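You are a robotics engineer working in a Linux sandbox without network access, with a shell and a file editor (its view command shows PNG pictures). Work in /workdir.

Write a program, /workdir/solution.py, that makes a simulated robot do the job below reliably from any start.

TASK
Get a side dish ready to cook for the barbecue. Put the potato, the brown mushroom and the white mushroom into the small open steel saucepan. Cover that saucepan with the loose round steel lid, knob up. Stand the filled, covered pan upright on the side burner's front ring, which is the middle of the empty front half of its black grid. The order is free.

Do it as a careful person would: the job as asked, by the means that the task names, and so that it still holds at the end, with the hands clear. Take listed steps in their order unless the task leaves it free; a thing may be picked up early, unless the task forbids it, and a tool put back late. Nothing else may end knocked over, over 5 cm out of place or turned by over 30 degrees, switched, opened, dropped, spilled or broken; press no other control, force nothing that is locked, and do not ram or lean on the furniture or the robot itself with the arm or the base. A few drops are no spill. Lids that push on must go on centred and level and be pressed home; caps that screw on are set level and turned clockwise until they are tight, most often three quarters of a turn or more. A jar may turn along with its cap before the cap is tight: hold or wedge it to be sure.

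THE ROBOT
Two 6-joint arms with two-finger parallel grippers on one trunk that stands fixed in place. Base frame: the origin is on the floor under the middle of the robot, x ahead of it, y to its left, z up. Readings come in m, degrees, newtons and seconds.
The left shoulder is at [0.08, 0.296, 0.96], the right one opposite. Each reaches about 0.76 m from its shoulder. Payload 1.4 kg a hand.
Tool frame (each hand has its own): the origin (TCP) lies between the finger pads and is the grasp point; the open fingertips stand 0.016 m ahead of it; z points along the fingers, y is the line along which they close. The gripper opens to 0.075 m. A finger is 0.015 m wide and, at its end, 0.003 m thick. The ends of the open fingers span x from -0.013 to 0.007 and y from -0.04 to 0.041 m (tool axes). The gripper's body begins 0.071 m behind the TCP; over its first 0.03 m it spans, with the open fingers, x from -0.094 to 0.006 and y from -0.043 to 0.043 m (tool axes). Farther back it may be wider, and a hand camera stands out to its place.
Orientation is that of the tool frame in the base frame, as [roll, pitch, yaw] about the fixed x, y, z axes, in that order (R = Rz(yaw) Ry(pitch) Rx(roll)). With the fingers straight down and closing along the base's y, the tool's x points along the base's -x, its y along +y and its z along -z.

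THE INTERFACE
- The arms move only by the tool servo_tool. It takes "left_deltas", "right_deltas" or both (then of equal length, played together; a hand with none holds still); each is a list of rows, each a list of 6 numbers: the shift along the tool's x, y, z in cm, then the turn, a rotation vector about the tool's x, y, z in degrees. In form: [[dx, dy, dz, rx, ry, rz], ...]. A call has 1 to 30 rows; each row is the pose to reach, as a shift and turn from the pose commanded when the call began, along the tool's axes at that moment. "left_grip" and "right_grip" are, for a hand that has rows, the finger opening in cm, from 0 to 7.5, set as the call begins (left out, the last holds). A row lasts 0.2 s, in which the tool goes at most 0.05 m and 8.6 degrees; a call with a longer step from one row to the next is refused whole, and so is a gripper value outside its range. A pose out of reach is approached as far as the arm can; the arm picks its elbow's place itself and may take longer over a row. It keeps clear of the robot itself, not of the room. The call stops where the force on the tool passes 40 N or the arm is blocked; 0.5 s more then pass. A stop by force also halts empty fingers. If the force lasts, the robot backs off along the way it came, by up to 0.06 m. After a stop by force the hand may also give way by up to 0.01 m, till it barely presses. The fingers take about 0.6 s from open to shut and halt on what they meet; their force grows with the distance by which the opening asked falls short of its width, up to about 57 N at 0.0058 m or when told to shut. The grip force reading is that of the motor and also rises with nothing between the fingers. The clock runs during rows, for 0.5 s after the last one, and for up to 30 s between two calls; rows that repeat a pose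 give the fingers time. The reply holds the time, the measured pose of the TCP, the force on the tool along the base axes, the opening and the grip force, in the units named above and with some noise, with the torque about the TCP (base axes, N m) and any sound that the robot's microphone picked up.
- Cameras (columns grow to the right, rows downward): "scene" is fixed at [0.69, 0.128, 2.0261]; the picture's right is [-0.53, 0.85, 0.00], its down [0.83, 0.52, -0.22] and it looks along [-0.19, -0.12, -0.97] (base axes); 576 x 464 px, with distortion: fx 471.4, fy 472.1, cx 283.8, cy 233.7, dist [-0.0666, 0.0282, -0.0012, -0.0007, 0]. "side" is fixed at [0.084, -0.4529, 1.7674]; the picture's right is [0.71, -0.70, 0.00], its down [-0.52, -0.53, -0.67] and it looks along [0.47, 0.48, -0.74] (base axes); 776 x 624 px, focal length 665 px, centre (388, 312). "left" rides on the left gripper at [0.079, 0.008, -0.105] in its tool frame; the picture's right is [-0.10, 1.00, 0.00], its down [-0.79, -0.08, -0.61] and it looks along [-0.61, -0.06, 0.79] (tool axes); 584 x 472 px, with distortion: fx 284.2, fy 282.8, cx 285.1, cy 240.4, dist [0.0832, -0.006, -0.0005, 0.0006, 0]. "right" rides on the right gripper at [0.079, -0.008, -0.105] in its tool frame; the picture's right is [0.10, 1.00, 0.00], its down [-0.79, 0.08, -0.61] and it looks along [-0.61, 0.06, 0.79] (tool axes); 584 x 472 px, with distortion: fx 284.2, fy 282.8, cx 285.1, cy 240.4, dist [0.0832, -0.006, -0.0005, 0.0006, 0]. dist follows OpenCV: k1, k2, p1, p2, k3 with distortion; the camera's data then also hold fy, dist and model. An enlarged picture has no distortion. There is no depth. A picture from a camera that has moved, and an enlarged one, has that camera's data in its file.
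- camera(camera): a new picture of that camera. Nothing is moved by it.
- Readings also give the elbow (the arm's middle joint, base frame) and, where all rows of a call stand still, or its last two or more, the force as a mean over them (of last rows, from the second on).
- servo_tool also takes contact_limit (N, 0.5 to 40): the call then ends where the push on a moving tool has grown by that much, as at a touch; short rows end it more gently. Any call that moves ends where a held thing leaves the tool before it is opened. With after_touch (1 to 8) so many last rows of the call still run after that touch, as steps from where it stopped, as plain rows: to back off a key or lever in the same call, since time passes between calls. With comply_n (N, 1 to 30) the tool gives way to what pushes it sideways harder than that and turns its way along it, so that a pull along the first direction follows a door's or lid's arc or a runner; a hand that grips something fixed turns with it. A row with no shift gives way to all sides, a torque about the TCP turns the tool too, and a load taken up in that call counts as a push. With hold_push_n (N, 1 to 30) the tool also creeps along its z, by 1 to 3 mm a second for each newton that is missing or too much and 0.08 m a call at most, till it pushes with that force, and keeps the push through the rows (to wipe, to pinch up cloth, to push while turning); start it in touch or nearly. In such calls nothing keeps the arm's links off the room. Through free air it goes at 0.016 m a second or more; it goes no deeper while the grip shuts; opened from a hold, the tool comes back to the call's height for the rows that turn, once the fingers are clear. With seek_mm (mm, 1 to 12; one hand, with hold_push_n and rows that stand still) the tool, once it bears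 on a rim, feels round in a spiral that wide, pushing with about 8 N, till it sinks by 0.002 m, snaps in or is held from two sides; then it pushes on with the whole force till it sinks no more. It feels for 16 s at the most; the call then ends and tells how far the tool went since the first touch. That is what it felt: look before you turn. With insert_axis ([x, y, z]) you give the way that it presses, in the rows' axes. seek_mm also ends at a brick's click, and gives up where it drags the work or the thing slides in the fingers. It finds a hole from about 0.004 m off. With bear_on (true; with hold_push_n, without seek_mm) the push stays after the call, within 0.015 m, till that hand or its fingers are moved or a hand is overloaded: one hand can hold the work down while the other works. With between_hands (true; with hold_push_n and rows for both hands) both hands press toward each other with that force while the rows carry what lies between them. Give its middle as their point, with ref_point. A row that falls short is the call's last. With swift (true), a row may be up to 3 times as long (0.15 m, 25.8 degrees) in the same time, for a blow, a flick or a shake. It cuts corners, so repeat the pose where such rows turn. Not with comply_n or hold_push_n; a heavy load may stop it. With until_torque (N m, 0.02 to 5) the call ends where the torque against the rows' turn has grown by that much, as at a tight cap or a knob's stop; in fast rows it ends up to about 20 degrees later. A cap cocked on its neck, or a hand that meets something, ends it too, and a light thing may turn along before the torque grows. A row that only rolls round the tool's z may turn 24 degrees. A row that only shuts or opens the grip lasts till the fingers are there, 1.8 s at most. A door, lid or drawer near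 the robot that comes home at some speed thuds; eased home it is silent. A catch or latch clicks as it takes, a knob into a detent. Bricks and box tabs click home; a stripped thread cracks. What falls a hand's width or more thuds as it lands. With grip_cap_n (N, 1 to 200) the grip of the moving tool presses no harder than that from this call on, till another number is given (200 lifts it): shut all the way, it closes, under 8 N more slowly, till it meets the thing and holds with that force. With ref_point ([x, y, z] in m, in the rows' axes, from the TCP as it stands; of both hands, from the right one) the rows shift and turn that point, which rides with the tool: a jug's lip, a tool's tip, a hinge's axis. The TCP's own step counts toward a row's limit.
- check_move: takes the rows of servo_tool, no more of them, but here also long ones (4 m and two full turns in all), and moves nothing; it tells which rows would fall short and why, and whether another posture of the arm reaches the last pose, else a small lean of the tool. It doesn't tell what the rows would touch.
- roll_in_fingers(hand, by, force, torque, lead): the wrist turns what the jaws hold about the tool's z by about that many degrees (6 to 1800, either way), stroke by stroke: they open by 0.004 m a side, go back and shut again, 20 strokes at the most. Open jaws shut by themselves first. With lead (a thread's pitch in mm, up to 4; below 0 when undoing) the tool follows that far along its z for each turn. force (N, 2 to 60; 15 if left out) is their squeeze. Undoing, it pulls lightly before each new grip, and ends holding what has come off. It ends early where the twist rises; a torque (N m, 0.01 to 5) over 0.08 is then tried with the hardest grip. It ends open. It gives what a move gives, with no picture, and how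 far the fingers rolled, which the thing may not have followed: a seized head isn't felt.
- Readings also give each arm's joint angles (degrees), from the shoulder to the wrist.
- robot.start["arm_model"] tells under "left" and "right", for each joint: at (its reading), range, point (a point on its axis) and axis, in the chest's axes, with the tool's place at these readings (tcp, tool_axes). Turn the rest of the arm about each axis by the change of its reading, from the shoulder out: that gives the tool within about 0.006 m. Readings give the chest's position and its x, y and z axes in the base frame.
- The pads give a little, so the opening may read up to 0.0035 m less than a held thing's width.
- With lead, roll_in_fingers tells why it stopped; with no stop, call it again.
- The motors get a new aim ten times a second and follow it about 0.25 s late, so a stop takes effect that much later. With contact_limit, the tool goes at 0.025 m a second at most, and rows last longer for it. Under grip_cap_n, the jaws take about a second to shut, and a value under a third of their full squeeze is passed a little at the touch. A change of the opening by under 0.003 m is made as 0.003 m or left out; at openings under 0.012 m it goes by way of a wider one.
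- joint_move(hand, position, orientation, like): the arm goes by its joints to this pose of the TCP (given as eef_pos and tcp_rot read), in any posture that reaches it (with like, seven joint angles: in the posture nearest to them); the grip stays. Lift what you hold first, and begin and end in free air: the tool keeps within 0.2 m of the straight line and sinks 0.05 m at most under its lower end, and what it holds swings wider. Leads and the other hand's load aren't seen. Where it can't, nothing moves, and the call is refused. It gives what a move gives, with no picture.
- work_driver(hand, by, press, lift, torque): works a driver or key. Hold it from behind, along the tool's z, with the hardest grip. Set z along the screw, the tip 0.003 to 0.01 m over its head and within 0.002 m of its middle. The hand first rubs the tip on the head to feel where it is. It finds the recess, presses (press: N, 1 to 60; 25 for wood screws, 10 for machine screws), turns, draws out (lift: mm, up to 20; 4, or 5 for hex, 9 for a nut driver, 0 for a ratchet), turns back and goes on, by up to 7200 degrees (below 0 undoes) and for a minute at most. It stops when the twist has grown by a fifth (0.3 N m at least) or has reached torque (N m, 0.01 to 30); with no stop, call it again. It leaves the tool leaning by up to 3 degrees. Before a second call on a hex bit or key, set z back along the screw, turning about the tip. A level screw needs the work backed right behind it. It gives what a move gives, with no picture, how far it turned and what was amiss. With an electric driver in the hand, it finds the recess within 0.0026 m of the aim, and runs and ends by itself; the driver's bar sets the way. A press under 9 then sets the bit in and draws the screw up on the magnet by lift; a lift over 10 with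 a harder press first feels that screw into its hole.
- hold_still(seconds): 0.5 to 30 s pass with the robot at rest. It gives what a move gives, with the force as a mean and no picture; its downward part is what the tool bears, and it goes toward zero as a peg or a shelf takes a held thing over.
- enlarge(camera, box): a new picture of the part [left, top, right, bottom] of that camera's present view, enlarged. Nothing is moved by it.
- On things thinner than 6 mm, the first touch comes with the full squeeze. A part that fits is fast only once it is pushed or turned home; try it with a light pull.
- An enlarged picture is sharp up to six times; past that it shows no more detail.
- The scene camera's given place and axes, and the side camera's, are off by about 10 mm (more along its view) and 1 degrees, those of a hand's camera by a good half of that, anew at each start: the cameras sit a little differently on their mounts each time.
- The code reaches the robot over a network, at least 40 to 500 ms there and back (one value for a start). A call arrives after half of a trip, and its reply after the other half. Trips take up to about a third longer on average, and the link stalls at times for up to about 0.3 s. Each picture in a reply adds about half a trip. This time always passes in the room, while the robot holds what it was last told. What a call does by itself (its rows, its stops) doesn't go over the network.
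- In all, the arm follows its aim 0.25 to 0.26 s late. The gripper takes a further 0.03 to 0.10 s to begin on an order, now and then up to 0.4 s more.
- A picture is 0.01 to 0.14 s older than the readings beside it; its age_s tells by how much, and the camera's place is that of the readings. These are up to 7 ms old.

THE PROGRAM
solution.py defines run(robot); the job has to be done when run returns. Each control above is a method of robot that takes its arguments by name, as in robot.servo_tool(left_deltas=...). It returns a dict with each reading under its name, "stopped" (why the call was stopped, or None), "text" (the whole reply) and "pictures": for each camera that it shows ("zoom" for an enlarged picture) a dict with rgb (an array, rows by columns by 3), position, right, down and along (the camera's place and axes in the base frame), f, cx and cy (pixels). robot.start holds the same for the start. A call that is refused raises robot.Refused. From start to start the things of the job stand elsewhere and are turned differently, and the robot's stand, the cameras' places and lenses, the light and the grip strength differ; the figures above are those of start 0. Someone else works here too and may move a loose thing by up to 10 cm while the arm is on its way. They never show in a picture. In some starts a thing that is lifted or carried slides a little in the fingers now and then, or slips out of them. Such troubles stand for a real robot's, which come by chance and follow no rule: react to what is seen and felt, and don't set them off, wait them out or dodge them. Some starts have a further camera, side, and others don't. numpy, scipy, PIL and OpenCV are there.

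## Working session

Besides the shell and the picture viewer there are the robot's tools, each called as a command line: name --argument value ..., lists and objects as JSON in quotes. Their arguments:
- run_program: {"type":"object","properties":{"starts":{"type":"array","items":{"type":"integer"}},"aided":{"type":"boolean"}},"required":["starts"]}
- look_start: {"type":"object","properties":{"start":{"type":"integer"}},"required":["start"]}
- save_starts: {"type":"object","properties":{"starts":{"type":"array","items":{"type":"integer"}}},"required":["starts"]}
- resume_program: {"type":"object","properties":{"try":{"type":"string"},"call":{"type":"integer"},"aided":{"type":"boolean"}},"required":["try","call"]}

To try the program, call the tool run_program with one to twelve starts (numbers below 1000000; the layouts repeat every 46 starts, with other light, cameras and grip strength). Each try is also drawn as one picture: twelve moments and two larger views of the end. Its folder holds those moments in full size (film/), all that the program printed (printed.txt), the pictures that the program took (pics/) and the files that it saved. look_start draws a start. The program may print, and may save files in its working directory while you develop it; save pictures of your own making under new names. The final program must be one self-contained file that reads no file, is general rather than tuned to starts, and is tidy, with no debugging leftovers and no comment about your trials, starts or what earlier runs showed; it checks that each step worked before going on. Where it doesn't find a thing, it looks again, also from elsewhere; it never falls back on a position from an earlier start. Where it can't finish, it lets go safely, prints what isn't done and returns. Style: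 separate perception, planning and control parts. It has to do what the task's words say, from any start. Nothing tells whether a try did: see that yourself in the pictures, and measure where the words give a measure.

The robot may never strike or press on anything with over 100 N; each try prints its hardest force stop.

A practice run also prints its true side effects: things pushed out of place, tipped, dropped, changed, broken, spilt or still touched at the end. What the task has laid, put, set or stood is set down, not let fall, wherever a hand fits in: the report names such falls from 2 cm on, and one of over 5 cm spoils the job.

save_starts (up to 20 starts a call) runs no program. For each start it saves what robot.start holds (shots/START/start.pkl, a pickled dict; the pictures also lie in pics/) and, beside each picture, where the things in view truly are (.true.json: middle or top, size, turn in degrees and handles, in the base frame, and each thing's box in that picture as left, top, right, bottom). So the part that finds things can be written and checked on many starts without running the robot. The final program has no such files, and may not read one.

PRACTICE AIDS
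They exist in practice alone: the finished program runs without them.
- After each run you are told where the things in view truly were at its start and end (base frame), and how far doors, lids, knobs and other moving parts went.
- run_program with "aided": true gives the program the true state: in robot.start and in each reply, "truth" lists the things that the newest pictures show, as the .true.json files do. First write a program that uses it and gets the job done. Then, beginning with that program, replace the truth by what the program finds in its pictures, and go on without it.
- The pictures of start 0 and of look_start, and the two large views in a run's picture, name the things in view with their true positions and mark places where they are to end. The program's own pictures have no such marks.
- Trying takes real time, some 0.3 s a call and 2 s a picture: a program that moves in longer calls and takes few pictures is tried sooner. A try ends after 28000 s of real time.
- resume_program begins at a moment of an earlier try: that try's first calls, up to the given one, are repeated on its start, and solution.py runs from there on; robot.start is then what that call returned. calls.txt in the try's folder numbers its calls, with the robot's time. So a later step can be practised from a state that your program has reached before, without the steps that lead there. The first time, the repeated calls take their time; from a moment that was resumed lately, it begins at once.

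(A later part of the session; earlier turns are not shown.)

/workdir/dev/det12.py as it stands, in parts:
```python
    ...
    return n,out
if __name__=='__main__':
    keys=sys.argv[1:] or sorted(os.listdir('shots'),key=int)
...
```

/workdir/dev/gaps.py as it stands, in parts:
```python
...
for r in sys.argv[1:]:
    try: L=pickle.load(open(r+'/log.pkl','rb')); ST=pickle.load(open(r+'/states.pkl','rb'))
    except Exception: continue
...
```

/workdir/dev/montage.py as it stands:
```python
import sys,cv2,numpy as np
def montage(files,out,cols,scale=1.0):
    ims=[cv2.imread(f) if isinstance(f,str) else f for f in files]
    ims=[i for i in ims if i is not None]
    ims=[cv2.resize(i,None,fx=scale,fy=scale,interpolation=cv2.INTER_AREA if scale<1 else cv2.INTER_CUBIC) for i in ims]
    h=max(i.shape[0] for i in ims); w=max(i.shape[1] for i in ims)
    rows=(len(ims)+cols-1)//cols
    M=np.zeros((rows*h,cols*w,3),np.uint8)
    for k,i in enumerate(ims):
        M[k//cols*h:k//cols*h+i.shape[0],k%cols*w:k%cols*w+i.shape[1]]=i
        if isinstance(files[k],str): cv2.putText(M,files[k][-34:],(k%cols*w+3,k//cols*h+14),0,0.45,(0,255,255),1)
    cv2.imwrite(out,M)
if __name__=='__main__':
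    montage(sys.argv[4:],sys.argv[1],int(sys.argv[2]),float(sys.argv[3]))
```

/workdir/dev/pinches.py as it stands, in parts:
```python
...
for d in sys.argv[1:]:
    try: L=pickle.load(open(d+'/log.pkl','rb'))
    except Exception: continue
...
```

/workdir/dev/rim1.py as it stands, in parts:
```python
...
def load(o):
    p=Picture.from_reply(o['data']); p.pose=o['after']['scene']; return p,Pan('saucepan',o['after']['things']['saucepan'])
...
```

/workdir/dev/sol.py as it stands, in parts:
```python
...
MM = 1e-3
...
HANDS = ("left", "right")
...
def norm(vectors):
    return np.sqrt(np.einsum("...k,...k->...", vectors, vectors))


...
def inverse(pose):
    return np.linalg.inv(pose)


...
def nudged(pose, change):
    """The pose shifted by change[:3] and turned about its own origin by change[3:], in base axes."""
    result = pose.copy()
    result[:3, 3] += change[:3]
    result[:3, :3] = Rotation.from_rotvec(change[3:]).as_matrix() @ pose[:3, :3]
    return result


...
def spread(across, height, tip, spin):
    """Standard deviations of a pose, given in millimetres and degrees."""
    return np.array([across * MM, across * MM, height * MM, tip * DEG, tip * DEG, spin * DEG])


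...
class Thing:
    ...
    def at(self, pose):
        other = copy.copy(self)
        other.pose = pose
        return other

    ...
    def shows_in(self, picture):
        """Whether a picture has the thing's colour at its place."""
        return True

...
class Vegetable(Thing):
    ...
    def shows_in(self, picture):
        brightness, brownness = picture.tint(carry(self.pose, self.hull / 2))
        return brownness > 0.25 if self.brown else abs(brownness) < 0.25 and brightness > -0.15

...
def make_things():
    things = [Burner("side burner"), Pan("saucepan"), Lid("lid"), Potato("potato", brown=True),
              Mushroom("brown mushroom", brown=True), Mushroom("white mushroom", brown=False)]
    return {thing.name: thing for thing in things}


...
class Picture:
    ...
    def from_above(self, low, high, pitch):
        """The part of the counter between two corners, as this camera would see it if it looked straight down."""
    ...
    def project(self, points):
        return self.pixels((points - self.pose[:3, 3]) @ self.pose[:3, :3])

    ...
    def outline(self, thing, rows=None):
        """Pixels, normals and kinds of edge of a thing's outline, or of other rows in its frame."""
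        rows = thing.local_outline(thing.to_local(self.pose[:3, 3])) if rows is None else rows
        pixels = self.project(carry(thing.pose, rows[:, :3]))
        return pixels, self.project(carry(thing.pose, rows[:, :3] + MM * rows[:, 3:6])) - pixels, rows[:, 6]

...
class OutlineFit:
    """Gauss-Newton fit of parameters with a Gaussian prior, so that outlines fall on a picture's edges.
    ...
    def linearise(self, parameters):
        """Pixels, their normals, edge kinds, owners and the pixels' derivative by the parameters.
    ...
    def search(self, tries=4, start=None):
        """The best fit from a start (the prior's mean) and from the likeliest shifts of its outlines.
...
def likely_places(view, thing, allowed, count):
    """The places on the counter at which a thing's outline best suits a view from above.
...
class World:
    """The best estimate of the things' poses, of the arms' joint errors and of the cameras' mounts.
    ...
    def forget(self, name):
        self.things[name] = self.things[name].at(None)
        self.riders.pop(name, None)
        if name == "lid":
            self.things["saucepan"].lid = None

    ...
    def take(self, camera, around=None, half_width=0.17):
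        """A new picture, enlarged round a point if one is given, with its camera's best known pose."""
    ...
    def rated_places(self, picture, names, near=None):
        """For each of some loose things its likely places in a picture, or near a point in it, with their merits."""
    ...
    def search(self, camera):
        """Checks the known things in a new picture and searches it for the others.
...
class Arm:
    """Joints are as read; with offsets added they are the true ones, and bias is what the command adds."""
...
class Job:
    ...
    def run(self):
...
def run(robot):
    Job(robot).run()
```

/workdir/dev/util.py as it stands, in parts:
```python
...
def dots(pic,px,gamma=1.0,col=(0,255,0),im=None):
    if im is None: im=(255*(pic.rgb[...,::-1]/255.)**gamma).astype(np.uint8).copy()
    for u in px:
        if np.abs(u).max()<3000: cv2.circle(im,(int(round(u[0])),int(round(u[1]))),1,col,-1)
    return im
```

run_program --starts '[37,11,59,94,51,165,187,147,112,58]' --aided true

```text
start 37: the program ran to its end; ended at 39 s after 22 calls; force stops 0; side effects: none; picture: runs/082_start37/film.png
truly, at the start (base frame, m): mushroom middle [0.559, 0.047, 0.942], turned -45.0 degrees; small saucepan middle [0.512, -0.084, 0.986], turned -167.0 degrees; mushroom middle [0.637, 0.065, 0.942], turned -45.0 degrees; potato middle [0.751, -0.165, 0.946], turned -111.0 degrees; small saucepan lid middle [0.832, -0.315, 0.939], turned 78.0 degrees; front ring top [0.599, 0.297, 0.948], turned -77.0 degrees; side burner igniter button middle [0.425, 0.283, 0.828], slid to -0.0 (shut 0.0, open 0.005); front ring knob middle [0.398, 0.34, 0.761], turned to 0.0 degrees (shut 0.0, open 180.0); rear ring knob middle [0.426, 0.219,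 0.766], turned to 0.0 degrees (shut 0.0, open 180.0); side burner drip tray middle [0.604, 0.309, 0.65], slid to 0.0 (shut 0.0, open 0.36); right igniter button middle [0.204, 0.703, 0.822], slid to -0.0 (shut 0.0, open 0.005)
truly, at the end (base frame, m): mushroom middle [0.559, 0.047, 0.942], turned -45.0 degrees; small saucepan middle [0.512, -0.084, 0.986], turned -167.0 degrees; mushroom middle [0.637, 0.065, 0.942], turned -45.0 degrees; potato middle [0.751, -0.165, 0.946], turned -111.0 degrees; small saucepan lid middle [0.832, -0.315, 0.939], turned 78.0 degrees; front ring top [0.599, 0.297, 0.948], turned -77.0 degrees; side burner igniter button middle [0.425, 0.283, 0.828], slid to -0.0 (shut 0.0, open 0.005); front ring knob middle [0.398, 0.34, 0.761], turned to 0.0 degrees (shut 0.0, open 180.0); rear ring knob middle [0.426, 0.219, 0.766], turned to 0.0 degrees (shut 0.0, open 180.0)
truly, parts that move: side burner igniter button slides from 0 (shut) to 5 (open) mm: -0 at the start, -0 to -0 on the way, -0 at the end; front ring knob turns from 0 (shut) to 180 (open) degrees: 0 at the start, 0 to 0 on the way, 0 at the end; rear ring knob turns from 0 (shut) to 180 (open) degrees: 0 at the start, 0 to 0 on the way, 0 at the end; side burner drip tray slides from 0 (shut) to 360 (open) mm: 0 at the start, 0 to 0 on the way, 0 at the end; right igniter button slides from 0 (shut) to 5 (open) mm: -0 at the start, -0 to -0 on the way, -0 at the end
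cpu 19 clock 16.3 calls 23

start 11: the program ran to its end; ended at 32 s after 21 calls; force stops 0; side effects: none; picture: runs/082_start11/film.png
truly, at the start (base frame, m): mushroom middle [0.559, 0.047, 0.942], turned -45.0 degrees; small saucepan middle [0.512, -0.084, 0.986], turned -167.0 degrees; mushroom middle [0.637, 0.065, 0.942], turned -45.0 degrees; potato middle [0.627, -0.204, 0.946], turned -45.0 degrees; small saucepan lid middle [0.714, -0.348, 0.939], turned 50.0 degrees; front ring top [0.599, 0.297, 0.948], turned -77.0 degrees; side burner igniter button middle [0.425, 0.283, 0.828], slid to -0.0 (shut 0.0, open 0.005); front ring knob middle [0.398, 0.34, 0.761], turned to 0.0 degrees (shut 0.0, open 180.0); rear ring knob middle [0.426, 0.219, 0.766], turned to 0.0 degrees (shut 0.0, open 180.0); side burner drip tray middle [0.604, 0.309, 0.65], slid to 0.0 (shut 0.0, open 0.36); right igniter button middle [0.204, 0.703, 0.822], slid to -0.0 (shut 0.0, open 0.005)
truly, at the end (base frame, m): mushroom middle [0.559, 0.047, 0.942], turned -45.0 degrees; small saucepan middle [0.512, -0.084, 0.986], turned -167.0 degrees; mushroom middle [0.637, 0.065, 0.942], turned -45.0 degrees; potato middle [0.627, -0.204, 0.946], turned -45.0 degrees; small saucepan lid middle [0.714, -0.348, 0.939], turned 50.0 degrees; front ring top [0.599, 0.297, 0.948], turned -77.0 degrees; side burner igniter button middle [0.425, 0.283, 0.828], slid to -0.0 (shut 0.0, open 0.005); front ring knob middle [0.398, 0.34, 0.761], turned to 0.0 degrees (shut 0.0, open 180.0); rear ring knob middle [0.426, 0.219, 0.766], turned to 0.0 degrees (shut 0.0, open 180.0)
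truly, parts that move: side burner igniter button slides from 0 (shut) to 5 (open) mm: -0 at the start, -0 to -0 on the way, -0 at the end; front ring knob turns from 0 (shut) to 180 (open) degrees: 0 at the start, 0 to 0 on the way, 0 at the end; rear ring knob turns from 0 (shut) to 180 (open) degrees: 0 at the start, 0 to 0 on the way, 0 at the end; side burner drip tray slides from 0 (shut) to 360 (open) mm: 0 at the start, 0 to 0 on the way, 0 at the end; right igniter button slides from 0 (shut) to 5 (open) mm: -0 at the start, -0 to -0 on the way, -0 at the end
cpu 18 clock 15.0 calls 22

start 59: the program ran to its end; ended at 32 s after 21 calls; force stops 0; side effects: none; picture: runs/082_start59/film.png
truly, at the start (base frame, m): mushroom middle [0.488, 0.047, 0.942], turned -45.0 degrees; small saucepan middle [0.441, -0.084, 0.986], turned -167.0 degrees; mushroom middle [0.566, 0.065, 0.942], turned -45.0 degrees; potato middle [0.557, -0.204, 0.946], turned -45.0 degrees; small saucepan lid middle [0.764, -0.327, 0.939], turned 176.0 degrees; front ring top [0.528, 0.297, 0.948], turned -77.0 degrees; side burner igniter button middle [0.355, 0.283, 0.828], slid to -0.0 (shut 0.0, open 0.005); rear ring knob middle [0.355, 0.219, 0.766], turned to 0.0 degrees (shut 0.0, open 180.0); front ring knob middle [0.327, 0.34, 0.761], turned to 0.0 degrees (shut 0.0, open 180.0); side burner drip tray middle [0.533, 0.309, 0.65], slid to 0.0 (shut 0.0, open 0.36); pan support middle [0.696, 0.346, 0.911], turned -77.0 degrees
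truly, at the end (base frame, m): mushroom middle [0.488, 0.047, 0.942], turned -45.0 degrees; small saucepan middle [0.441, -0.084, 0.986], turned -167.0 degrees; mushroom middle [0.566, 0.065, 0.942], turned -45.0 degrees; potato middle [0.557, -0.204, 0.946], turned -45.0 degrees; small saucepan lid middle [0.764, -0.327, 0.939], turned 176.0 degrees; front ring top [0.528, 0.297, 0.948], turned -77.0 degrees; side burner igniter button middle [0.355, 0.283, 0.828], slid to -0.0 (shut 0.0, open 0.005); rear ring knob middle [0.355, 0.219, 0.766], turned to 0.0 degrees (shut 0.0, open 180.0)
truly, parts that move: side burner igniter button slides from 0 (shut) to 5 (open) mm: -0 at the start, -0 to -0 on the way, -0 at the end; rear ring knob turns from 0 (shut) to 180 (open) degrees: 0 at the start, 0 to 0 on the way, 0 at the end; front ring knob turns from 0 (shut) to 180 (open) degrees: 0 at the start, 0 to 0 on the way, 0 at the end; side burner drip tray slides from 0 (shut) to 360 (open) mm: 0 at the start, 0 to 0 on the way, 0 at the end
cpu 17 clock 15.1 calls 22

start 94: the program ran to its end; ended at 34 s after 23 calls; force stops 0; side effects: none; picture: runs/082_start94/film.png
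truly, at the start (base frame, m): mushroom middle [0.488, 0.118, 0.942], turned -45.0 degrees; small saucepan middle [0.441, -0.013, 0.986], turned -167.0 degrees; mushroom middle [0.566, 0.136, 0.942], turned -45.0 degrees; potato middle [0.557, -0.134, 0.946], turned -45.0 degrees; small saucepan lid middle [0.667, -0.237, 0.939], turned -138.0 degrees; front ring top [0.528, 0.368, 0.948], turned -77.0 degrees; side burner igniter button middle [0.355, 0.353, 0.828], slid to -0.0 (shut 0.0, open 0.005); rear ring knob middle [0.355, 0.289, 0.766], turned to 0.0 degrees (shut 0.0, open 180.0); front ring knob middle [0.327, 0.41, 0.761], turned to 0.0 degrees (shut 0.0, open 180.0); side burner drip tray middle [0.533, 0.379, 0.65], slid to 0.0 (shut 0.0, open 0.36); pan support middle [0.696, 0.417, 0.911], turned -77.0 degrees
truly, at the end (base frame, m): mushroom middle [0.488, 0.118, 0.942], turned -45.0 degrees; small saucepan middle [0.441, -0.013, 0.986], turned -167.0 degrees; mushroom middle [0.566, 0.136, 0.942], turned -45.0 degrees; potato middle [0.557, -0.134, 0.946], turned -45.0 degrees; small saucepan lid middle [0.667, -0.237, 0.939], turned -138.0 degrees; front ring top [0.528, 0.368, 0.948], turned -77.0 degrees; side burner igniter button middle [0.355, 0.353, 0.828], slid to -0.0 (shut 0.0, open 0.005); rear ring knob middle [0.355, 0.289, 0.766], turned to 0.0 degrees (shut 0.0, open 180.0); front ring knob middle [0.327, 0.41, 0.761], turned to 0.0 degrees (shut 0.0, open 180.0)
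truly, parts that move: side burner igniter button slides from 0 (shut) to 5 (open) mm: -0 at the start, -0 to -0 on the way, -0 at the end; rear ring knob turns from 0 (shut) to 180 (open) degrees: 0 at the start, 0 to 0 on the way, 0 at the end; front ring knob turns from 0 (shut) to 180 (open) degrees: 0 at the start, 0 to 0 on the way, 0 at the end; side burner drip tray slides from 0 (shut) to 360 (open) mm: 0 at the start, 0 to 0 on the way, 0 at the end
cpu 18 clock 15.3 calls 24

start 51: the program ran to its end; ended at 37 s after 22 calls; force stops 0; side effects: none; picture: runs/082_start51/film.png
truly, at the start (base frame, m): mushroom middle [0.524, 0.153, 0.942], turned -45.0 degrees; small saucepan middle [0.477, 0.022, 0.986], turned -167.0 degrees; mushroom middle [0.602, 0.171, 0.942], turned -45.0 degrees; potato middle [0.613, -0.139, 0.946], turned 143.0 degrees; small saucepan lid middle [0.703, -0.253, 0.939], turned -49.0 degrees; front ring top [0.563, 0.403, 0.948], turned -77.0 degrees; rear ring knob middle [0.39, 0.325, 0.766], turned to 0.0 degrees (shut 0.0, open 180.0); front ring knob middle [0.362, 0.446, 0.761], turned to 0.0 degrees (shut 0.0, open 180.0); side burner drip tray middle [0.568, 0.415, 0.65], slid to 0.0 (shut 0.0, open 0.36)
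truly, at the end (base frame, m): mushroom middle [0.524, 0.153, 0.942], turned -45.0 degrees; small saucepan middle [0.477, 0.022, 0.986], turned -167.0 degrees; mushroom middle [0.602, 0.171, 0.942], turned -45.0 degrees; potato middle [0.613, -0.139, 0.946], turned 143.0 degrees; small saucepan lid middle [0.703, -0.253, 0.939], turned -49.0 degrees; front ring top [0.563, 0.403, 0.948], turned -77.0 degrees; side burner igniter button middle [0.39, 0.389, 0.828], slid to -0.0 (shut 0.0, open 0.005); rear ring knob middle [0.39, 0.325, 0.766], turned to 0.0 degrees (shut 0.0, open 180.0); front ring knob middle [0.362, 0.446, 0.761], turned to 0.0 degrees (shut 0.0, open 180.0)
truly, parts that move: rear ring knob turns from 0 (shut) to 180 (open) degrees: 0 at the start, 0 to 0 on the way, 0 at the end; front ring knob turns from 0 (shut) to 180 (open) degrees: 0 at the start, 0 to 0 on the way, 0 at the end; side burner drip tray slides from 0 (shut) to 360 (open) mm: 0 at the start, 0 to 0 on the way, 0 at the end; side burner igniter button slides from 0 (shut) to 5 (open) mm: -0 at the start, -0 to -0 on the way, -0 at the end
cpu 19 clock 16.0 calls 23

start 165: the program ran to its end; ended at 31 s after 20 calls; force stops 0; side effects: none; picture: runs/082_start165/film.png
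truly, at the start (base frame, m): mushroom middle [0.453, 0.082, 0.942], turned -45.0 degrees; small saucepan middle [0.406, -0.049, 0.986], turned -167.0 degrees; mushroom middle [0.531, 0.1, 0.942], turned -45.0 degrees; potato middle [0.521, -0.169, 0.946], turned -45.0 degrees; small saucepan lid middle [0.622, -0.309, 0.939], turned 147.0 degrees; front ring top [0.493, 0.333, 0.948], turned -77.0 degrees; side burner igniter button middle [0.319, 0.318, 0.828], slid to -0.0 (shut 0.0, open 0.005); front ring knob middle [0.292, 0.375, 0.761], turned to 0.0 degrees (shut 0.0, open 180.0); rear ring knob middle [0.32, 0.254, 0.766], turned to 0.0 degrees (shut 0.0, open 180.0); right igniter button middle [0.098, 0.738, 0.822], slid to -0.0 (shut 0.0, open 0.005); pan support middle [0.661, 0.382, 0.911], turned -77.0 degrees
truly, at the end (base frame, m): mushroom middle [0.453, 0.082, 0.942], turned -45.0 degrees; small saucepan middle [0.406, -0.049, 0.986], turned -167.0 degrees; mushroom middle [0.531, 0.1, 0.942], turned -45.0 degrees; potato middle [0.521, -0.169, 0.946], turned -45.0 degrees; small saucepan lid middle [0.622, -0.309, 0.939], turned 147.0 degrees; front ring top [0.493, 0.333, 0.948], turned -77.0 degrees; side burner igniter button middle [0.319, 0.318, 0.828], slid to -0.0 (shut 0.0, open 0.005); rear ring knob middle [0.32, 0.254, 0.766], turned to 0.0 degrees (shut 0.0, open 180.0); pan support middle [0.661, 0.382, 0.911], turned -77.0 degrees
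truly, parts that move: side burner igniter button slides from 0 (shut) to 5 (open) mm: -0 at the start, -0 to -0 on the way, -0 at the end; front ring knob turns from 0 (shut) to 180 (open) degrees: 0 at the start, 0 to 0 on the way, 0 at the end; rear ring knob turns from 0 (shut) to 180 (open) degrees: 0 at the start, 0 to 0 on the way, 0 at the end; right igniter button slides from 0 (shut) to 5 (open) mm: -0 at the start, -0 to -0 on the way, -0 at the end
cpu 18 clock 14.2 calls 21

start 187: the program ran to its end; ended at 40 s after 21 calls; force stops 0; side effects: none; picture: runs/082_start187/film.png
truly, at the start (base frame, m): mushroom middle [0.559, 0.118, 0.942], turned -45.0 degrees; small saucepan middle [0.512, -0.013, 0.986], turned -167.0 degrees; mushroom middle [0.637, 0.136, 0.942], turned -45.0 degrees; potato middle [0.627, -0.134, 0.946], turned -45.0 degrees; small saucepan lid middle [0.769, -0.256, 0.939], turned 180.0 degrees; front ring top [0.599, 0.368, 0.948], turned -77.0 degrees; side burner igniter button middle [0.425, 0.353, 0.828], slid to -0.0 (shut 0.0, open 0.005); rear ring knob middle [0.426, 0.289, 0.766], turned to 0.0 degrees (shut 0.0, open 180.0); front ring knob middle [0.398, 0.41, 0.761], turned to 0.0 degrees (shut 0.0, open 180.0); side burner drip tray middle [0.604, 0.379, 0.65], slid to 0.0 (shut 0.0, open 0.36)
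truly, at the end (base frame, m): mushroom middle [0.559, 0.118, 0.942], turned -45.0 degrees; small saucepan middle [0.512, -0.013, 0.986], turned -167.0 degrees; mushroom middle [0.637, 0.136, 0.942], turned -45.0 degrees; potato middle [0.627, -0.134, 0.946], turned -45.0 degrees; small saucepan lid middle [0.769, -0.256, 0.939], turned 180.0 degrees; front ring top [0.599, 0.368, 0.948], turned -77.0 degrees; side burner igniter button middle [0.425, 0.353, 0.828], slid to -0.0 (shut 0.0, open 0.005); rear ring knob middle [0.426, 0.289, 0.766], turned to 0.0 degrees (shut 0.0, open 180.0); front ring knob middle [0.398, 0.41, 0.761], turned to 0.0 degrees (shut 0.0, open 180.0)
truly, parts that move: side burner igniter button slides from 0 (shut) to 5 (open) mm: -0 at the start, -0 to -0 on the way, -0 at the end; rear ring knob turns from 0 (shut) to 180 (open) degrees: 0 at the start, 0 to 0 on the way, 0 at the end; front ring knob turns from 0 (shut) to 180 (open) degrees: 0 at the start, 0 to 0 on the way, 0 at the end; side burner drip tray slides from 0 (shut) to 360 (open) mm: 0 at the start, 0 to 0 on the way, 0 at the end
cpu 17 clock 16.6 calls 22

start 147: the program ran to its end; ended at 39 s after 20 calls; force stops 0; side effects: none; picture: runs/082_start147/film.png
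truly, at the start (base frame, m): mushroom middle [0.453, 0.082, 0.942], turned -45.0 degrees; small saucepan middle [0.406, -0.049, 0.986], turned -167.0 degrees; mushroom middle [0.531, 0.1, 0.942], turned -45.0 degrees; potato middle [0.627, -0.144, 0.946], turned -17.0 degrees; small saucepan lid middle [0.669, -0.369, 0.939], turned -166.0 degrees; front ring top [0.493, 0.333, 0.948], turned -77.0 degrees; side burner igniter button middle [0.319, 0.318, 0.828], slid to -0.0 (shut 0.0, open 0.005); front ring knob middle [0.292, 0.375, 0.761], turned to 0.0 degrees (shut 0.0, open 180.0); rear ring knob middle [0.32, 0.254, 0.766], turned to 0.0 degrees (shut 0.0, open 180.0); pan support middle [0.661, 0.382, 0.911], turned -77.0 degrees
truly, at the end (base frame, m): mushroom middle [0.453, 0.082, 0.942], turned -45.0 degrees; small saucepan middle [0.406, -0.049, 0.986], turned -167.0 degrees; mushroom middle [0.531, 0.1, 0.942], turned -45.0 degrees; potato middle [0.627, -0.144, 0.946], turned -17.0 degrees; small saucepan lid middle [0.669, -0.369, 0.939], turned -166.0 degrees; front ring top [0.493, 0.333, 0.948], turned -77.0 degrees; side burner igniter button middle [0.319, 0.318, 0.828], slid to -0.0 (shut 0.0, open 0.005); rear ring knob middle [0.32, 0.254, 0.766], turned to 0.0 degrees (shut 0.0, open 180.0); front ring knob middle [0.292, 0.375, 0.761], turned to 0.0 degrees (shut 0.0, open 180.0); pan support middle [0.661, 0.382, 0.911], turned -77.0 degrees
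truly, parts that move: side burner igniter button slides from 0 (shut) to 5 (open) mm: -0 at the start, -0 to -0 on the way, -0 at the end; front ring knob turns from 0 (shut) to 180 (open) degrees: 0 at the start, 0 to 0 on the way, 0 at the end; rear ring knob turns from 0 (shut) to 180 (open) degrees: 0 at the start, 0 to 0 on the way, 0 at the end
cpu 18 clock 15.8 calls 21

start 112: the program ran to its end; ended at 44 s after 20 calls; force stops 0; side effects: none; picture: runs/082_start112/film.png
truly, at the start (base frame, m): mushroom middle [0.453, 0.082, 0.942], turned -45.0 degrees; small saucepan middle [0.406, -0.049, 0.986], turned -167.0 degrees; mushroom middle [0.531, 0.1, 0.942], turned -45.0 degrees; potato middle [0.521, -0.169, 0.946], turned -45.0 degrees; small saucepan lid middle [0.716, -0.313, 0.939], turned -86.0 degrees; front ring top [0.493, 0.333, 0.948], turned -77.0 degrees; side burner igniter button middle [0.319, 0.318, 0.828], slid to -0.0 (shut 0.0, open 0.005); front ring knob middle [0.292, 0.375, 0.761], turned to 0.0 degrees (shut 0.0, open 180.0); rear ring knob middle [0.32, 0.254, 0.766], turned to 0.0 degrees (shut 0.0, open 180.0); pan support middle [0.661, 0.382, 0.911], turned -77.0 degrees
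truly, at the end (base frame, m): mushroom middle [0.453, 0.082, 0.942], turned -45.0 degrees; small saucepan middle [0.406, -0.049, 0.986], turned -167.0 degrees; mushroom middle [0.531, 0.1, 0.942], turned -45.0 degrees; potato middle [0.521, -0.169, 0.946], turned -45.0 degrees; small saucepan lid middle [0.716, -0.313, 0.939], turned -86.0 degrees; front ring top [0.493, 0.333, 0.948], turned -77.0 degrees; side burner igniter button middle [0.319, 0.318, 0.828], slid to -0.0 (shut 0.0, open 0.005); rear ring knob middle [0.32, 0.254, 0.766], turned to 0.0 degrees (shut 0.0, open 180.0); front ring knob middle [0.292, 0.375, 0.761], turned to 0.0 degrees (shut 0.0, open 180.0); pan support middle [0.661, 0.382, 0.911], turned -77.0 degrees
truly, parts that move: side burner igniter button slides from 0 (shut) to 5 (open) mm: -0 at the start, -0 to -0 on the way, -0 at the end; front ring knob turns from 0 (shut) to 180 (open) degrees: 0 at the start, 0 to 0 on the way, 0 at the end; rear ring knob turns from 0 (shut) to 180 (open) degrees: 0 at the start, 0 to 0 on the way, 0 at the end
cpu 18 clock 16.9 calls 21

start 58: the program ran to its end; ended at 35 s after 20 calls; force stops 0; side effects: none; picture: runs/082_start58/film.png
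truly, at the start (base frame, m): mushroom middle [0.453, 0.082, 0.942], turned -45.0 degrees; small saucepan middle [0.406, -0.049, 0.986], turned -167.0 degrees; mushroom middle [0.531, 0.1, 0.942], turned -45.0 degrees; potato middle [0.521, -0.169, 0.946], turned -45.0 degrees; small saucepan lid middle [0.647, -0.322, 0.939], turned -140.0 degrees; front ring top [0.493, 0.333, 0.948], turned -77.0 degrees; side burner igniter button middle [0.319, 0.318, 0.828], slid to -0.0 (shut 0.0, open 0.005); front ring knob middle [0.292, 0.375, 0.761], turned to 0.0 degrees (shut 0.0, open 180.0); rear ring knob middle [0.32, 0.254, 0.766], turned to 0.0 degrees (shut 0.0, open 180.0); pan support middle [0.661, 0.382, 0.911], turned -77.0 degrees
truly, at the end (base frame, m): mushroom middle [0.453, 0.082, 0.942], turned -45.0 degrees; small saucepan middle [0.406, -0.049, 0.986], turned -167.0 degrees; mushroom middle [0.531, 0.1, 0.942], turned -45.0 degrees; potato middle [0.521, -0.169, 0.946], turned -45.0 degrees; small saucepan lid middle [0.647, -0.322, 0.939], turned -140.0 degrees; front ring top [0.493, 0.333, 0.948], turned -77.0 degrees; side burner igniter button middle [0.319, 0.318, 0.828], slid to -0.0 (shut 0.0, open 0.005); rear ring knob middle [0.32, 0.254, 0.766], turned to 0.0 degrees (shut 0.0, open 180.0); pan support middle [0.661, 0.382, 0.911], turned -77.0 degrees
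truly, parts that move: side burner igniter button slides from 0 (shut) to 5 (open) mm: -0 at the start, -0 to -0 on the way, -0 at the end; front ring knob turns from 0 (shut) to 180 (open) degrees: 0 at the start, 0 to 0 on the way, 0 at the end; rear ring knob turns from 0 (shut) to 180 (open) degrees: 0 at the start, 0 to 0 on the way, 0 at the end
cpu 19 clock 15.4 calls 21
```

```bash
cd /workdir && cp dev/sol_v080.py solution.py; for r in runs/081_*; do echo $r $(grep ZOOM $r/dbg.txt | cut -d' ' -f3- | tr '\n' '|'); done
```

```text
runs/081_*grep: runs/081_*/dbg.txt: No such file or directory
```

```bash
cd /workdir && for r in runs/082_*; do echo ${r:14} $(grep ZOOM $r/dbg.txt | cut -d' ' -f3- | tr '\n' '|'); done; python3 dev/montage.py /tmp/z37.png 3 0.7 $(ls runs/082_start37/pics/*zoom.png | head -6)
```

```text
11 S T76>T82 f44>T35 f41>T82|L T61>T96 f24>f5 f20>f6|P T84>T82 f33>T82 T32>T82|B T73>T95|W T81>T90|
112 S T57>T85 f44>T66 f26>f1|L T73>T87 f30>f1 f24>f6|P T85>T80 T31>T79 T26>T81|B T84>T96|W T79>T90|
147 S T89>T86 f38>T83 f15>f-9|L T83>T94 f26>f19 f21>f11|P T96>T86 f26>T85 f24>T86|B T97>T95|W T98>T96|
165 S T79>T85 f51>T79 f33>T82|L T74>T90 f20>f12 f14>f5|P T87>T80 f36>T81 f31>T81|B T95>T94|W T95>T74|
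187 S T92>T86 f61>T33 f35>f-9|L T72>T89 f24>f11 f17>f12|P T93>T86 T35>T86 f27>T86|B T95>T98|W T95>T98|
37 S T79>T81 f43>T82 f40>T40|L T51>T84 f24>f3 f22>f7|P T86>T77 T30>T77 f18>T77|B T85>T95|W T75>T77 f38>f23|
51 S T91>T77 T51>T76 f33>f7|L T81>T94 f28>f19 f21>f15|P T81>T64 T27>T64 f24>T63|B T99>T96|W T93>T54 f35>f30|
58 S T72>T76 f20>f-3 f15>f-4|L T78>T95 f23>f16 f15>f7|P T85>T73 f26>T72 f25>T74|B T97>T94|W T89>T94|
59 S T67>T88 f57>T40 f33>f8|L T67>T94 f29>f16 f23>f13|P T85>T87 T29>T87 f23>T86|B T77>T95|W T87>T97|
94 S T83>T75 T51>T76 f25>f9|L T81>T95 f23>f11 f21>f12|P T91>T87 T40>T87 f38>T88|B T98>T95|W T52>T50 f26>f27 f19>f34|
```

View /tmp/z37.png

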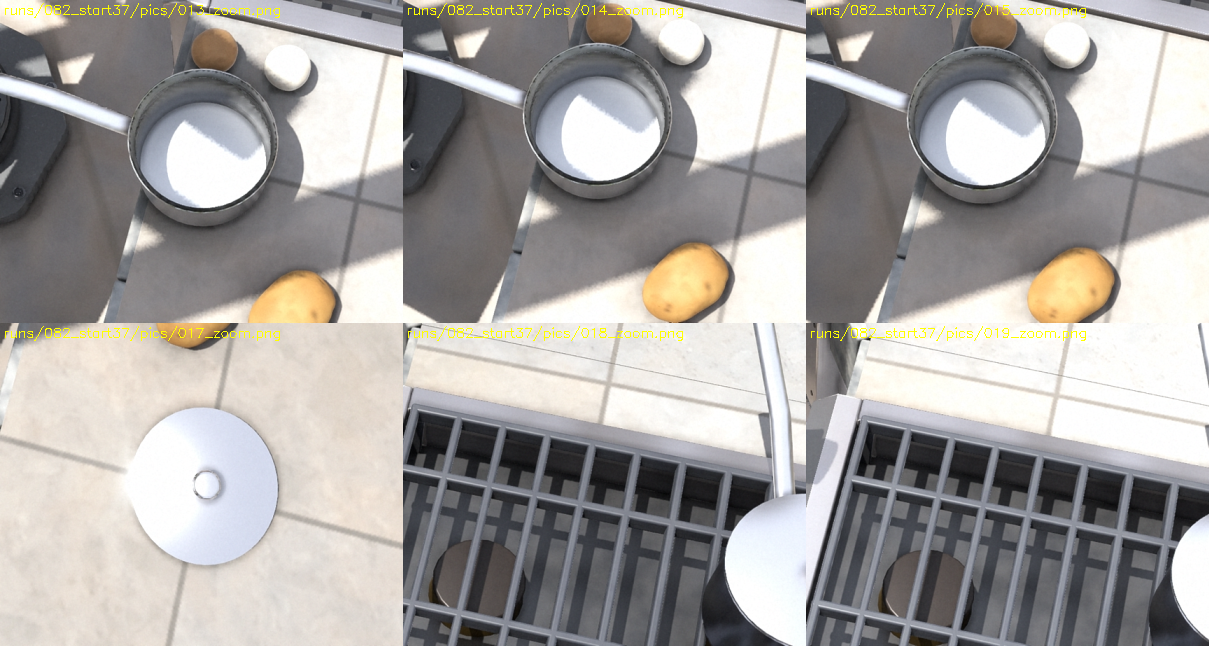

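```bash
cd /workdir && ls runs | grep -E "start(94|51)$" | tr '\n' ' '; python3 dev/montage.py /tmp/z94.png 3 0.8 $(ls runs/082_start94/pics/*zoom.png | tail -3) $(ls runs/082_start51/pics/*zoom.png | tail -2) runs/082_start94/pics/012_scene.png; ls runs/082_start94/pics | tr '\n' ' '
```

```text
070_start94 082_start51 082_start94 000_left.json 000_left.png 000_right.json 000_right.png 000_scene.json 000_scene.png 000_side.json 000_side.png 005_left.json 005_left.png 010_right.json 010_right.png 011_scene.json 011_scene.png 012_scene.json 012_scene.png 013_zoom.json 013_zoom.png 014_zoom.json 014_zoom.png 015_zoom.json 015_zoom.png 017_zoom.json 017_zoom.png 018_zoom.json 018_zoom.png 019_zoom.json 019_zoom.png 020_zoom.json 020_zoom.png 021_zoom.json 021_zoom.png 023_zoom.json 023_zoom.png 024_zoom.json 024_zoom.png 025_zoom.json 025_zoom.png 026_zoom.json 026_zoom.png 027_zoom.json 027_zoom.png 
```

View /tmp/z94.png

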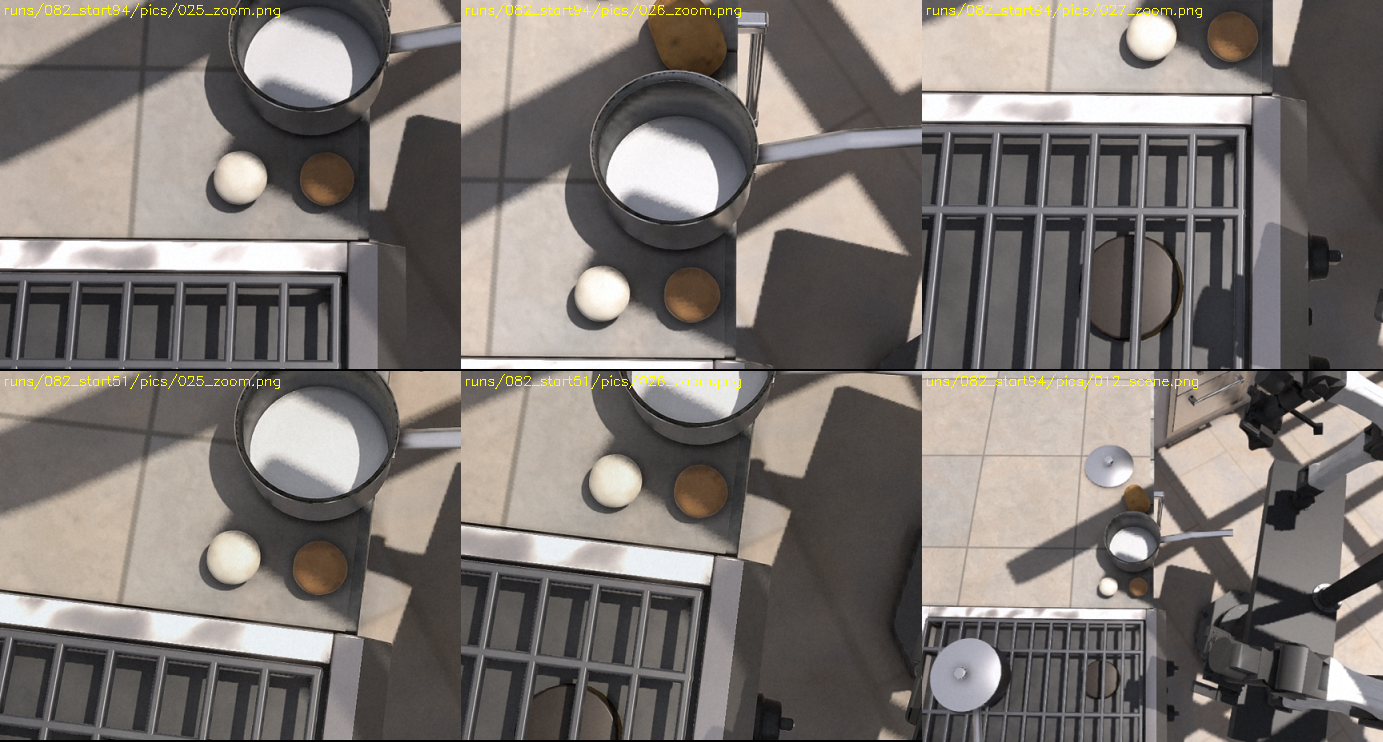

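```bash
cd /workdir && grep -E "Trouble|PLAN|cand W" runs/070_start94/dbg.txt | head -12; cat > dev/zoom2.py <<'EOF'
"""Offline: the closer looks of run 082 with other spacings."""
from util import *
import sol,glob,multiprocessing as mp,inspect
src=inspect.getsource(sol.likely_places)
class Rep:
    def __init__(s,start): s.start=start; s.reply=None
    def camera(s,**k): return s.reply
    enlarge=camera
import importlib
def thaw(W,S):
    B=make_things()
    for n,p in S['things'].items(): W.things[n]=B[n].at(p)
    W.scene.pose=S['scene']; W.mounts=dict(S['mounts'])
    for h,a in W.arms.items(): vars(a).update(S['arms'][h])
def one(run):
    L=pickle.load(open(run+'/log.pkl','rb')); ST=pickle.load(open(run+'/states.pkl','rb')); r=Rep(L[0][2]); W=World(r,{h:Arm(r,h) for h in HANDS})
    ks=[k for k in sorted(ST) if L[k][0]=='enlarge']; ko=max(k for k in ST if L[k][0]=='camera'); thaw(W,ST[ko]); r.reply=L[ko][2]; pic=W.take('scene'); known={n:W[n] for n in W.things}
    lines=[]; it=iter(ks)
    for name in list(W.things)[1:]:
        W.forget(name); exec(src,vars(sol)); out=[]
        for m,p in sorted(W.rated_places(pic,[name])[0],key=lambda f:-f[0])[:3] if 1 else []:
            k=next(it); r.reply=L[k][2]; z=W.take('scene',p.position); s=''
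            for sp in ('0.02','0.008','0.004'):
                exec(src.replace('> 0.02','> '+sp),vars(sol))
                zm,zp=max(W.rated_places(z,[name],p.position)[0],key=lambda f:f[0],default=(0,p))
                s+=' %d'%(zm*100)
            out.append('%d>%s(%s)'%(m*100,s,'%d'%(norm((zp.position-known[name].position)[:2])/MM) if known[name].pose is not None else '?'))
        W.things[name]=known[name]; lines.append(name[0]+' '+'; '.join(out))
    return run[14:]+' '+' | '.join(lines)
if __name__=='__main__':
    for o in mp.Pool(2).imap(one,sorted(glob.glob('runs/082_*'))): print(o)
EOF
time python3 dev/zoom2.py
```

```text
9    cand W 0.54 579,160,946 y0
9    cand W 0.41 521,38,946 y0
9    cand W 0.28 631,-183,946 y0
11    cand W 0.54 580,157,946 y0
11    cand W 0.00 522,32,946 y0
11    cand W 0.35 530,287,974 y0
16    cand W 0.53 581,154,946 y0
16    cand W 0.00 522,29,946 y0
16    cand W 0.44 529,284,974 y0
18    cand W 0.53 581,155,946 y0
18    cand W 0.00 522,32,946 y0
18    cand W 0.43 529,284,974 y0
11 s 76> 82 82 82(2); 44> 35 31 35(9); 41> 82 82 82(2) | l 61> 96 96 96(2); 24> 5 5 5(785); 20> 6 15 15(744) | p 84> 82 82 82(1); 33> 82 82 82(1); 32> 82 82 82(1) | b 73> 95 95 95(2) | w 81> 90 90 90(0)
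112 s 57> 85 87 87(3); 44> 66 66 66(3); 26> 1 1 1(445) | l 73> 87 87 87(0); 30> 1 1 1(806); 24> 6 6 6(776) | p 85> 80 80 80(1); 31> 79 79 79(1); 26> 81 81 81(1) | b 84> 96 96 96(2) | w 79> 90 90 90(0)
147 s 89> 86 86 86(1); 38> 83 85 85(1); 15> -9 -6 -6(342) | l 83> 94 94 94(0); 26> 19 19 19(740); 21> 11 11 11(746) | p 96> 86 86 86(0); 26> 85 85 85(0); 24> 86 86 86(0) | b 97> 95 95 95(0) | w 98> 96 96 96(0)
165 s 79> 85 85 85(1); 51> 79 83 83(1); 33> 82 82 82(1) | l 74> 90 90 90(0); 20> 12 12 12(656); 14> 5 5 5(577) | p 87> 80 80 80(0); 36> 81 81 81(0); 31> 81 81 81(0) | b 95> 94 94 94(0) | w 95> 74 74 74(5)
187 s 92> 86 86 86(1); 61> 33 39 40(9); 35> -9 2 2(134) | l 72> 89 89 89(0); 24> 11 11 11(650); 17> 12 12 12(651) | p 93> 86 86 86(0); 35> 86 86 86(0); 27> 86 86 86(0) | b 95> 98 98 98(1) | w 95> 98 98 98(0)
37 s 79> 81 81 81(2); 43> 82 82 82(2); 40> 40 40 40(4) | l 51> 84 84 84(?); 24> 3 3 3(?); 22> 7 7 7(?) | p 86> 77 77 77(0); 30> 77 77 77(0); 18> 77 77 77(0) | b 85> 95 95 95(3) | w 75> 77 77 77(1); 38> 23 23 23(87)
51 s 91> 77 77 77(1); 51> 76 76 76(0); 33> 7 7 7(238) | l 81> 94 94 94(0); 28> 19 19 19(686); 21> 15 15 15(565) | p 81> 64 64 64(0); 27> 64 64 64(0); 24> 63 63 63(0) | b 99> 96 96 96(0) | w 93> 54 54 54(9); 35> 30 30 30(98)
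58 s 72> 76 76 76(2); 20> -3 -3 -3(172); 15> -4 -9 -9(231) | l 78> 95 95 95(0); 23> 16 16 16(693); 15> 7 7 7(576) | p 85> 73 73 73(1); 26> 72 72 72(1); 25> 74 74 74(1) | b 97> 94 94 94(0) | w 89> 94 94 94(0)
59 s 67> 88 92 92(3); 57> 40 88 88(3); 33> 8 15 15(195) | l 67> 94 94 94(0); 29> 16 16 16(679); 23> 13 16 16(666) | p 85> 87 87 87(1); 29> 87 87 87(1); 23> 86 86 86(1) | b 77> 95 95 95(1) | w 87> 97 97 97(0)
94 s 83> 75 75 75(0); 51> 76 76 76(0); 25> 9 53 53(3) | l 81> 95 95 95(0); 23> 11 11 11(522); 21> 12 12 12(646) | p 91> 87 87 87(1); 40> 87 87 87(1); 38> 88 88 88(1) | b 98> 95 95 95(0) | w 52> 50 50 50(?); 26> 27 27 27(?); 19> 34 34 34(?)
real	2m17.028s
user	4m18.207s
sys	0m6.559s
```

```bash
cd /workdir && cat > dev/zoom3.py <<'EOF'
from zoom2 import *
ims=[]
for run,idx in (('runs/082_start94',-3),('runs/082_start51',-2),('runs/082_start165',-1)):
    L=pickle.load(open(run+'/log.pkl','rb')); ST=pickle.load(open(run+'/states.pkl','rb')); r=Rep(L[0][2]); W=World(r,{h:Arm(r,h) for h in HANDS})
    ks=[k for k in sorted(ST) if L[k][0]=='enlarge']; ko=max(k for k in ST if L[k][0]=='camera'); thaw(W,ST[ko]); r.reply=L[ko][2]; pic=W.take('scene')
    name='white mushroom'; W.forget(name); m,p=max(W.rated_places(pic,[name])[0],key=lambda f:f[0])
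    r.reply=L[ks[idx]][2]; z=W.take('scene',p.position)
    view=z.from_above(*W.WORK_AREA,1.5*MM); c=likely_places(view,W.things[name],lambda q:norm((q.position-p.position)[:2])<.03,5)
    print(run,m,[( ((q.position-p.position)/MM).round(),q.shows_in(z)) for q in c])
    zm,zp=max(W.rated_places(z,[name],p.position)[0],key=lambda f:f[0])
    eye=inverse(z.pose); f=OutlineFit(z,[zp],lambda ch:[eye@nudged(zp.pose,ch)],np.diag(spread(15,12,.5,8)**2),[]); s=f.search(); print(zm,s.support,s.parameters/U6)
    im=dots(z,z.outline(c[0])[0],col=(0,0,255)); im=dots(z,z.outline(zp)[0],im=im); im=dots(z,f.linearise(s.parameters)[0],col=(255,0,0),im=im)
    u=z.project(zp.position).astype(int); ims.append(cv2.resize(im[u[1]-70:u[1]+70,u[0]-70:u[0]+70],None,fx=3,fy=3))
cv2.imwrite('/tmp/z3.png',np.hstack(ims))
EOF
cd /workdir && PYTHONPATH=dev python3 dev/zoom3.py
```

```text
Traceback (most recent call last):
  File "/workdir/dev/zoom3.py", line 1, in <module>
    from zoom2 import *
  File "/workdir/dev/zoom2.py", line 2, in <module>
    from util import *
  File "/workdir/dev/util.py", line 2, in <module>
    from sol import *
  File "/workdir/dev/sol.py", line 11, in <module>
    import cv2
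ModuleNotFoundError: No module named 'cv2'
```

View /tmp/z3.png

```text
The path /tmp/z3.png does not exist. Please provide a valid path.
```

```bash
cd /workdir && python3 dev/zoom3.py
```

```text
runs/082_start94 0.5286073379339172 [(array([-0., -1.,  0.]), np.True_)]
0.50259026672892 [0.94] [-4.46 -9.79  2.49 -0.01  0.    0.29]
runs/082_start51 0.933554418587463 [(array([4., 7., 0.]), np.True_)]
0.5480256384052345 [0.95] [-4.27 -7.74  3.05 -0.01  0.   -0.27]
runs/082_start165 0.9585524796447129 [(array([4., 6., 0.]), np.True_)]
0.7462812467366747 [0.97] [-4.14 -3.77  2.33  0.   -0.   -0.01]
```

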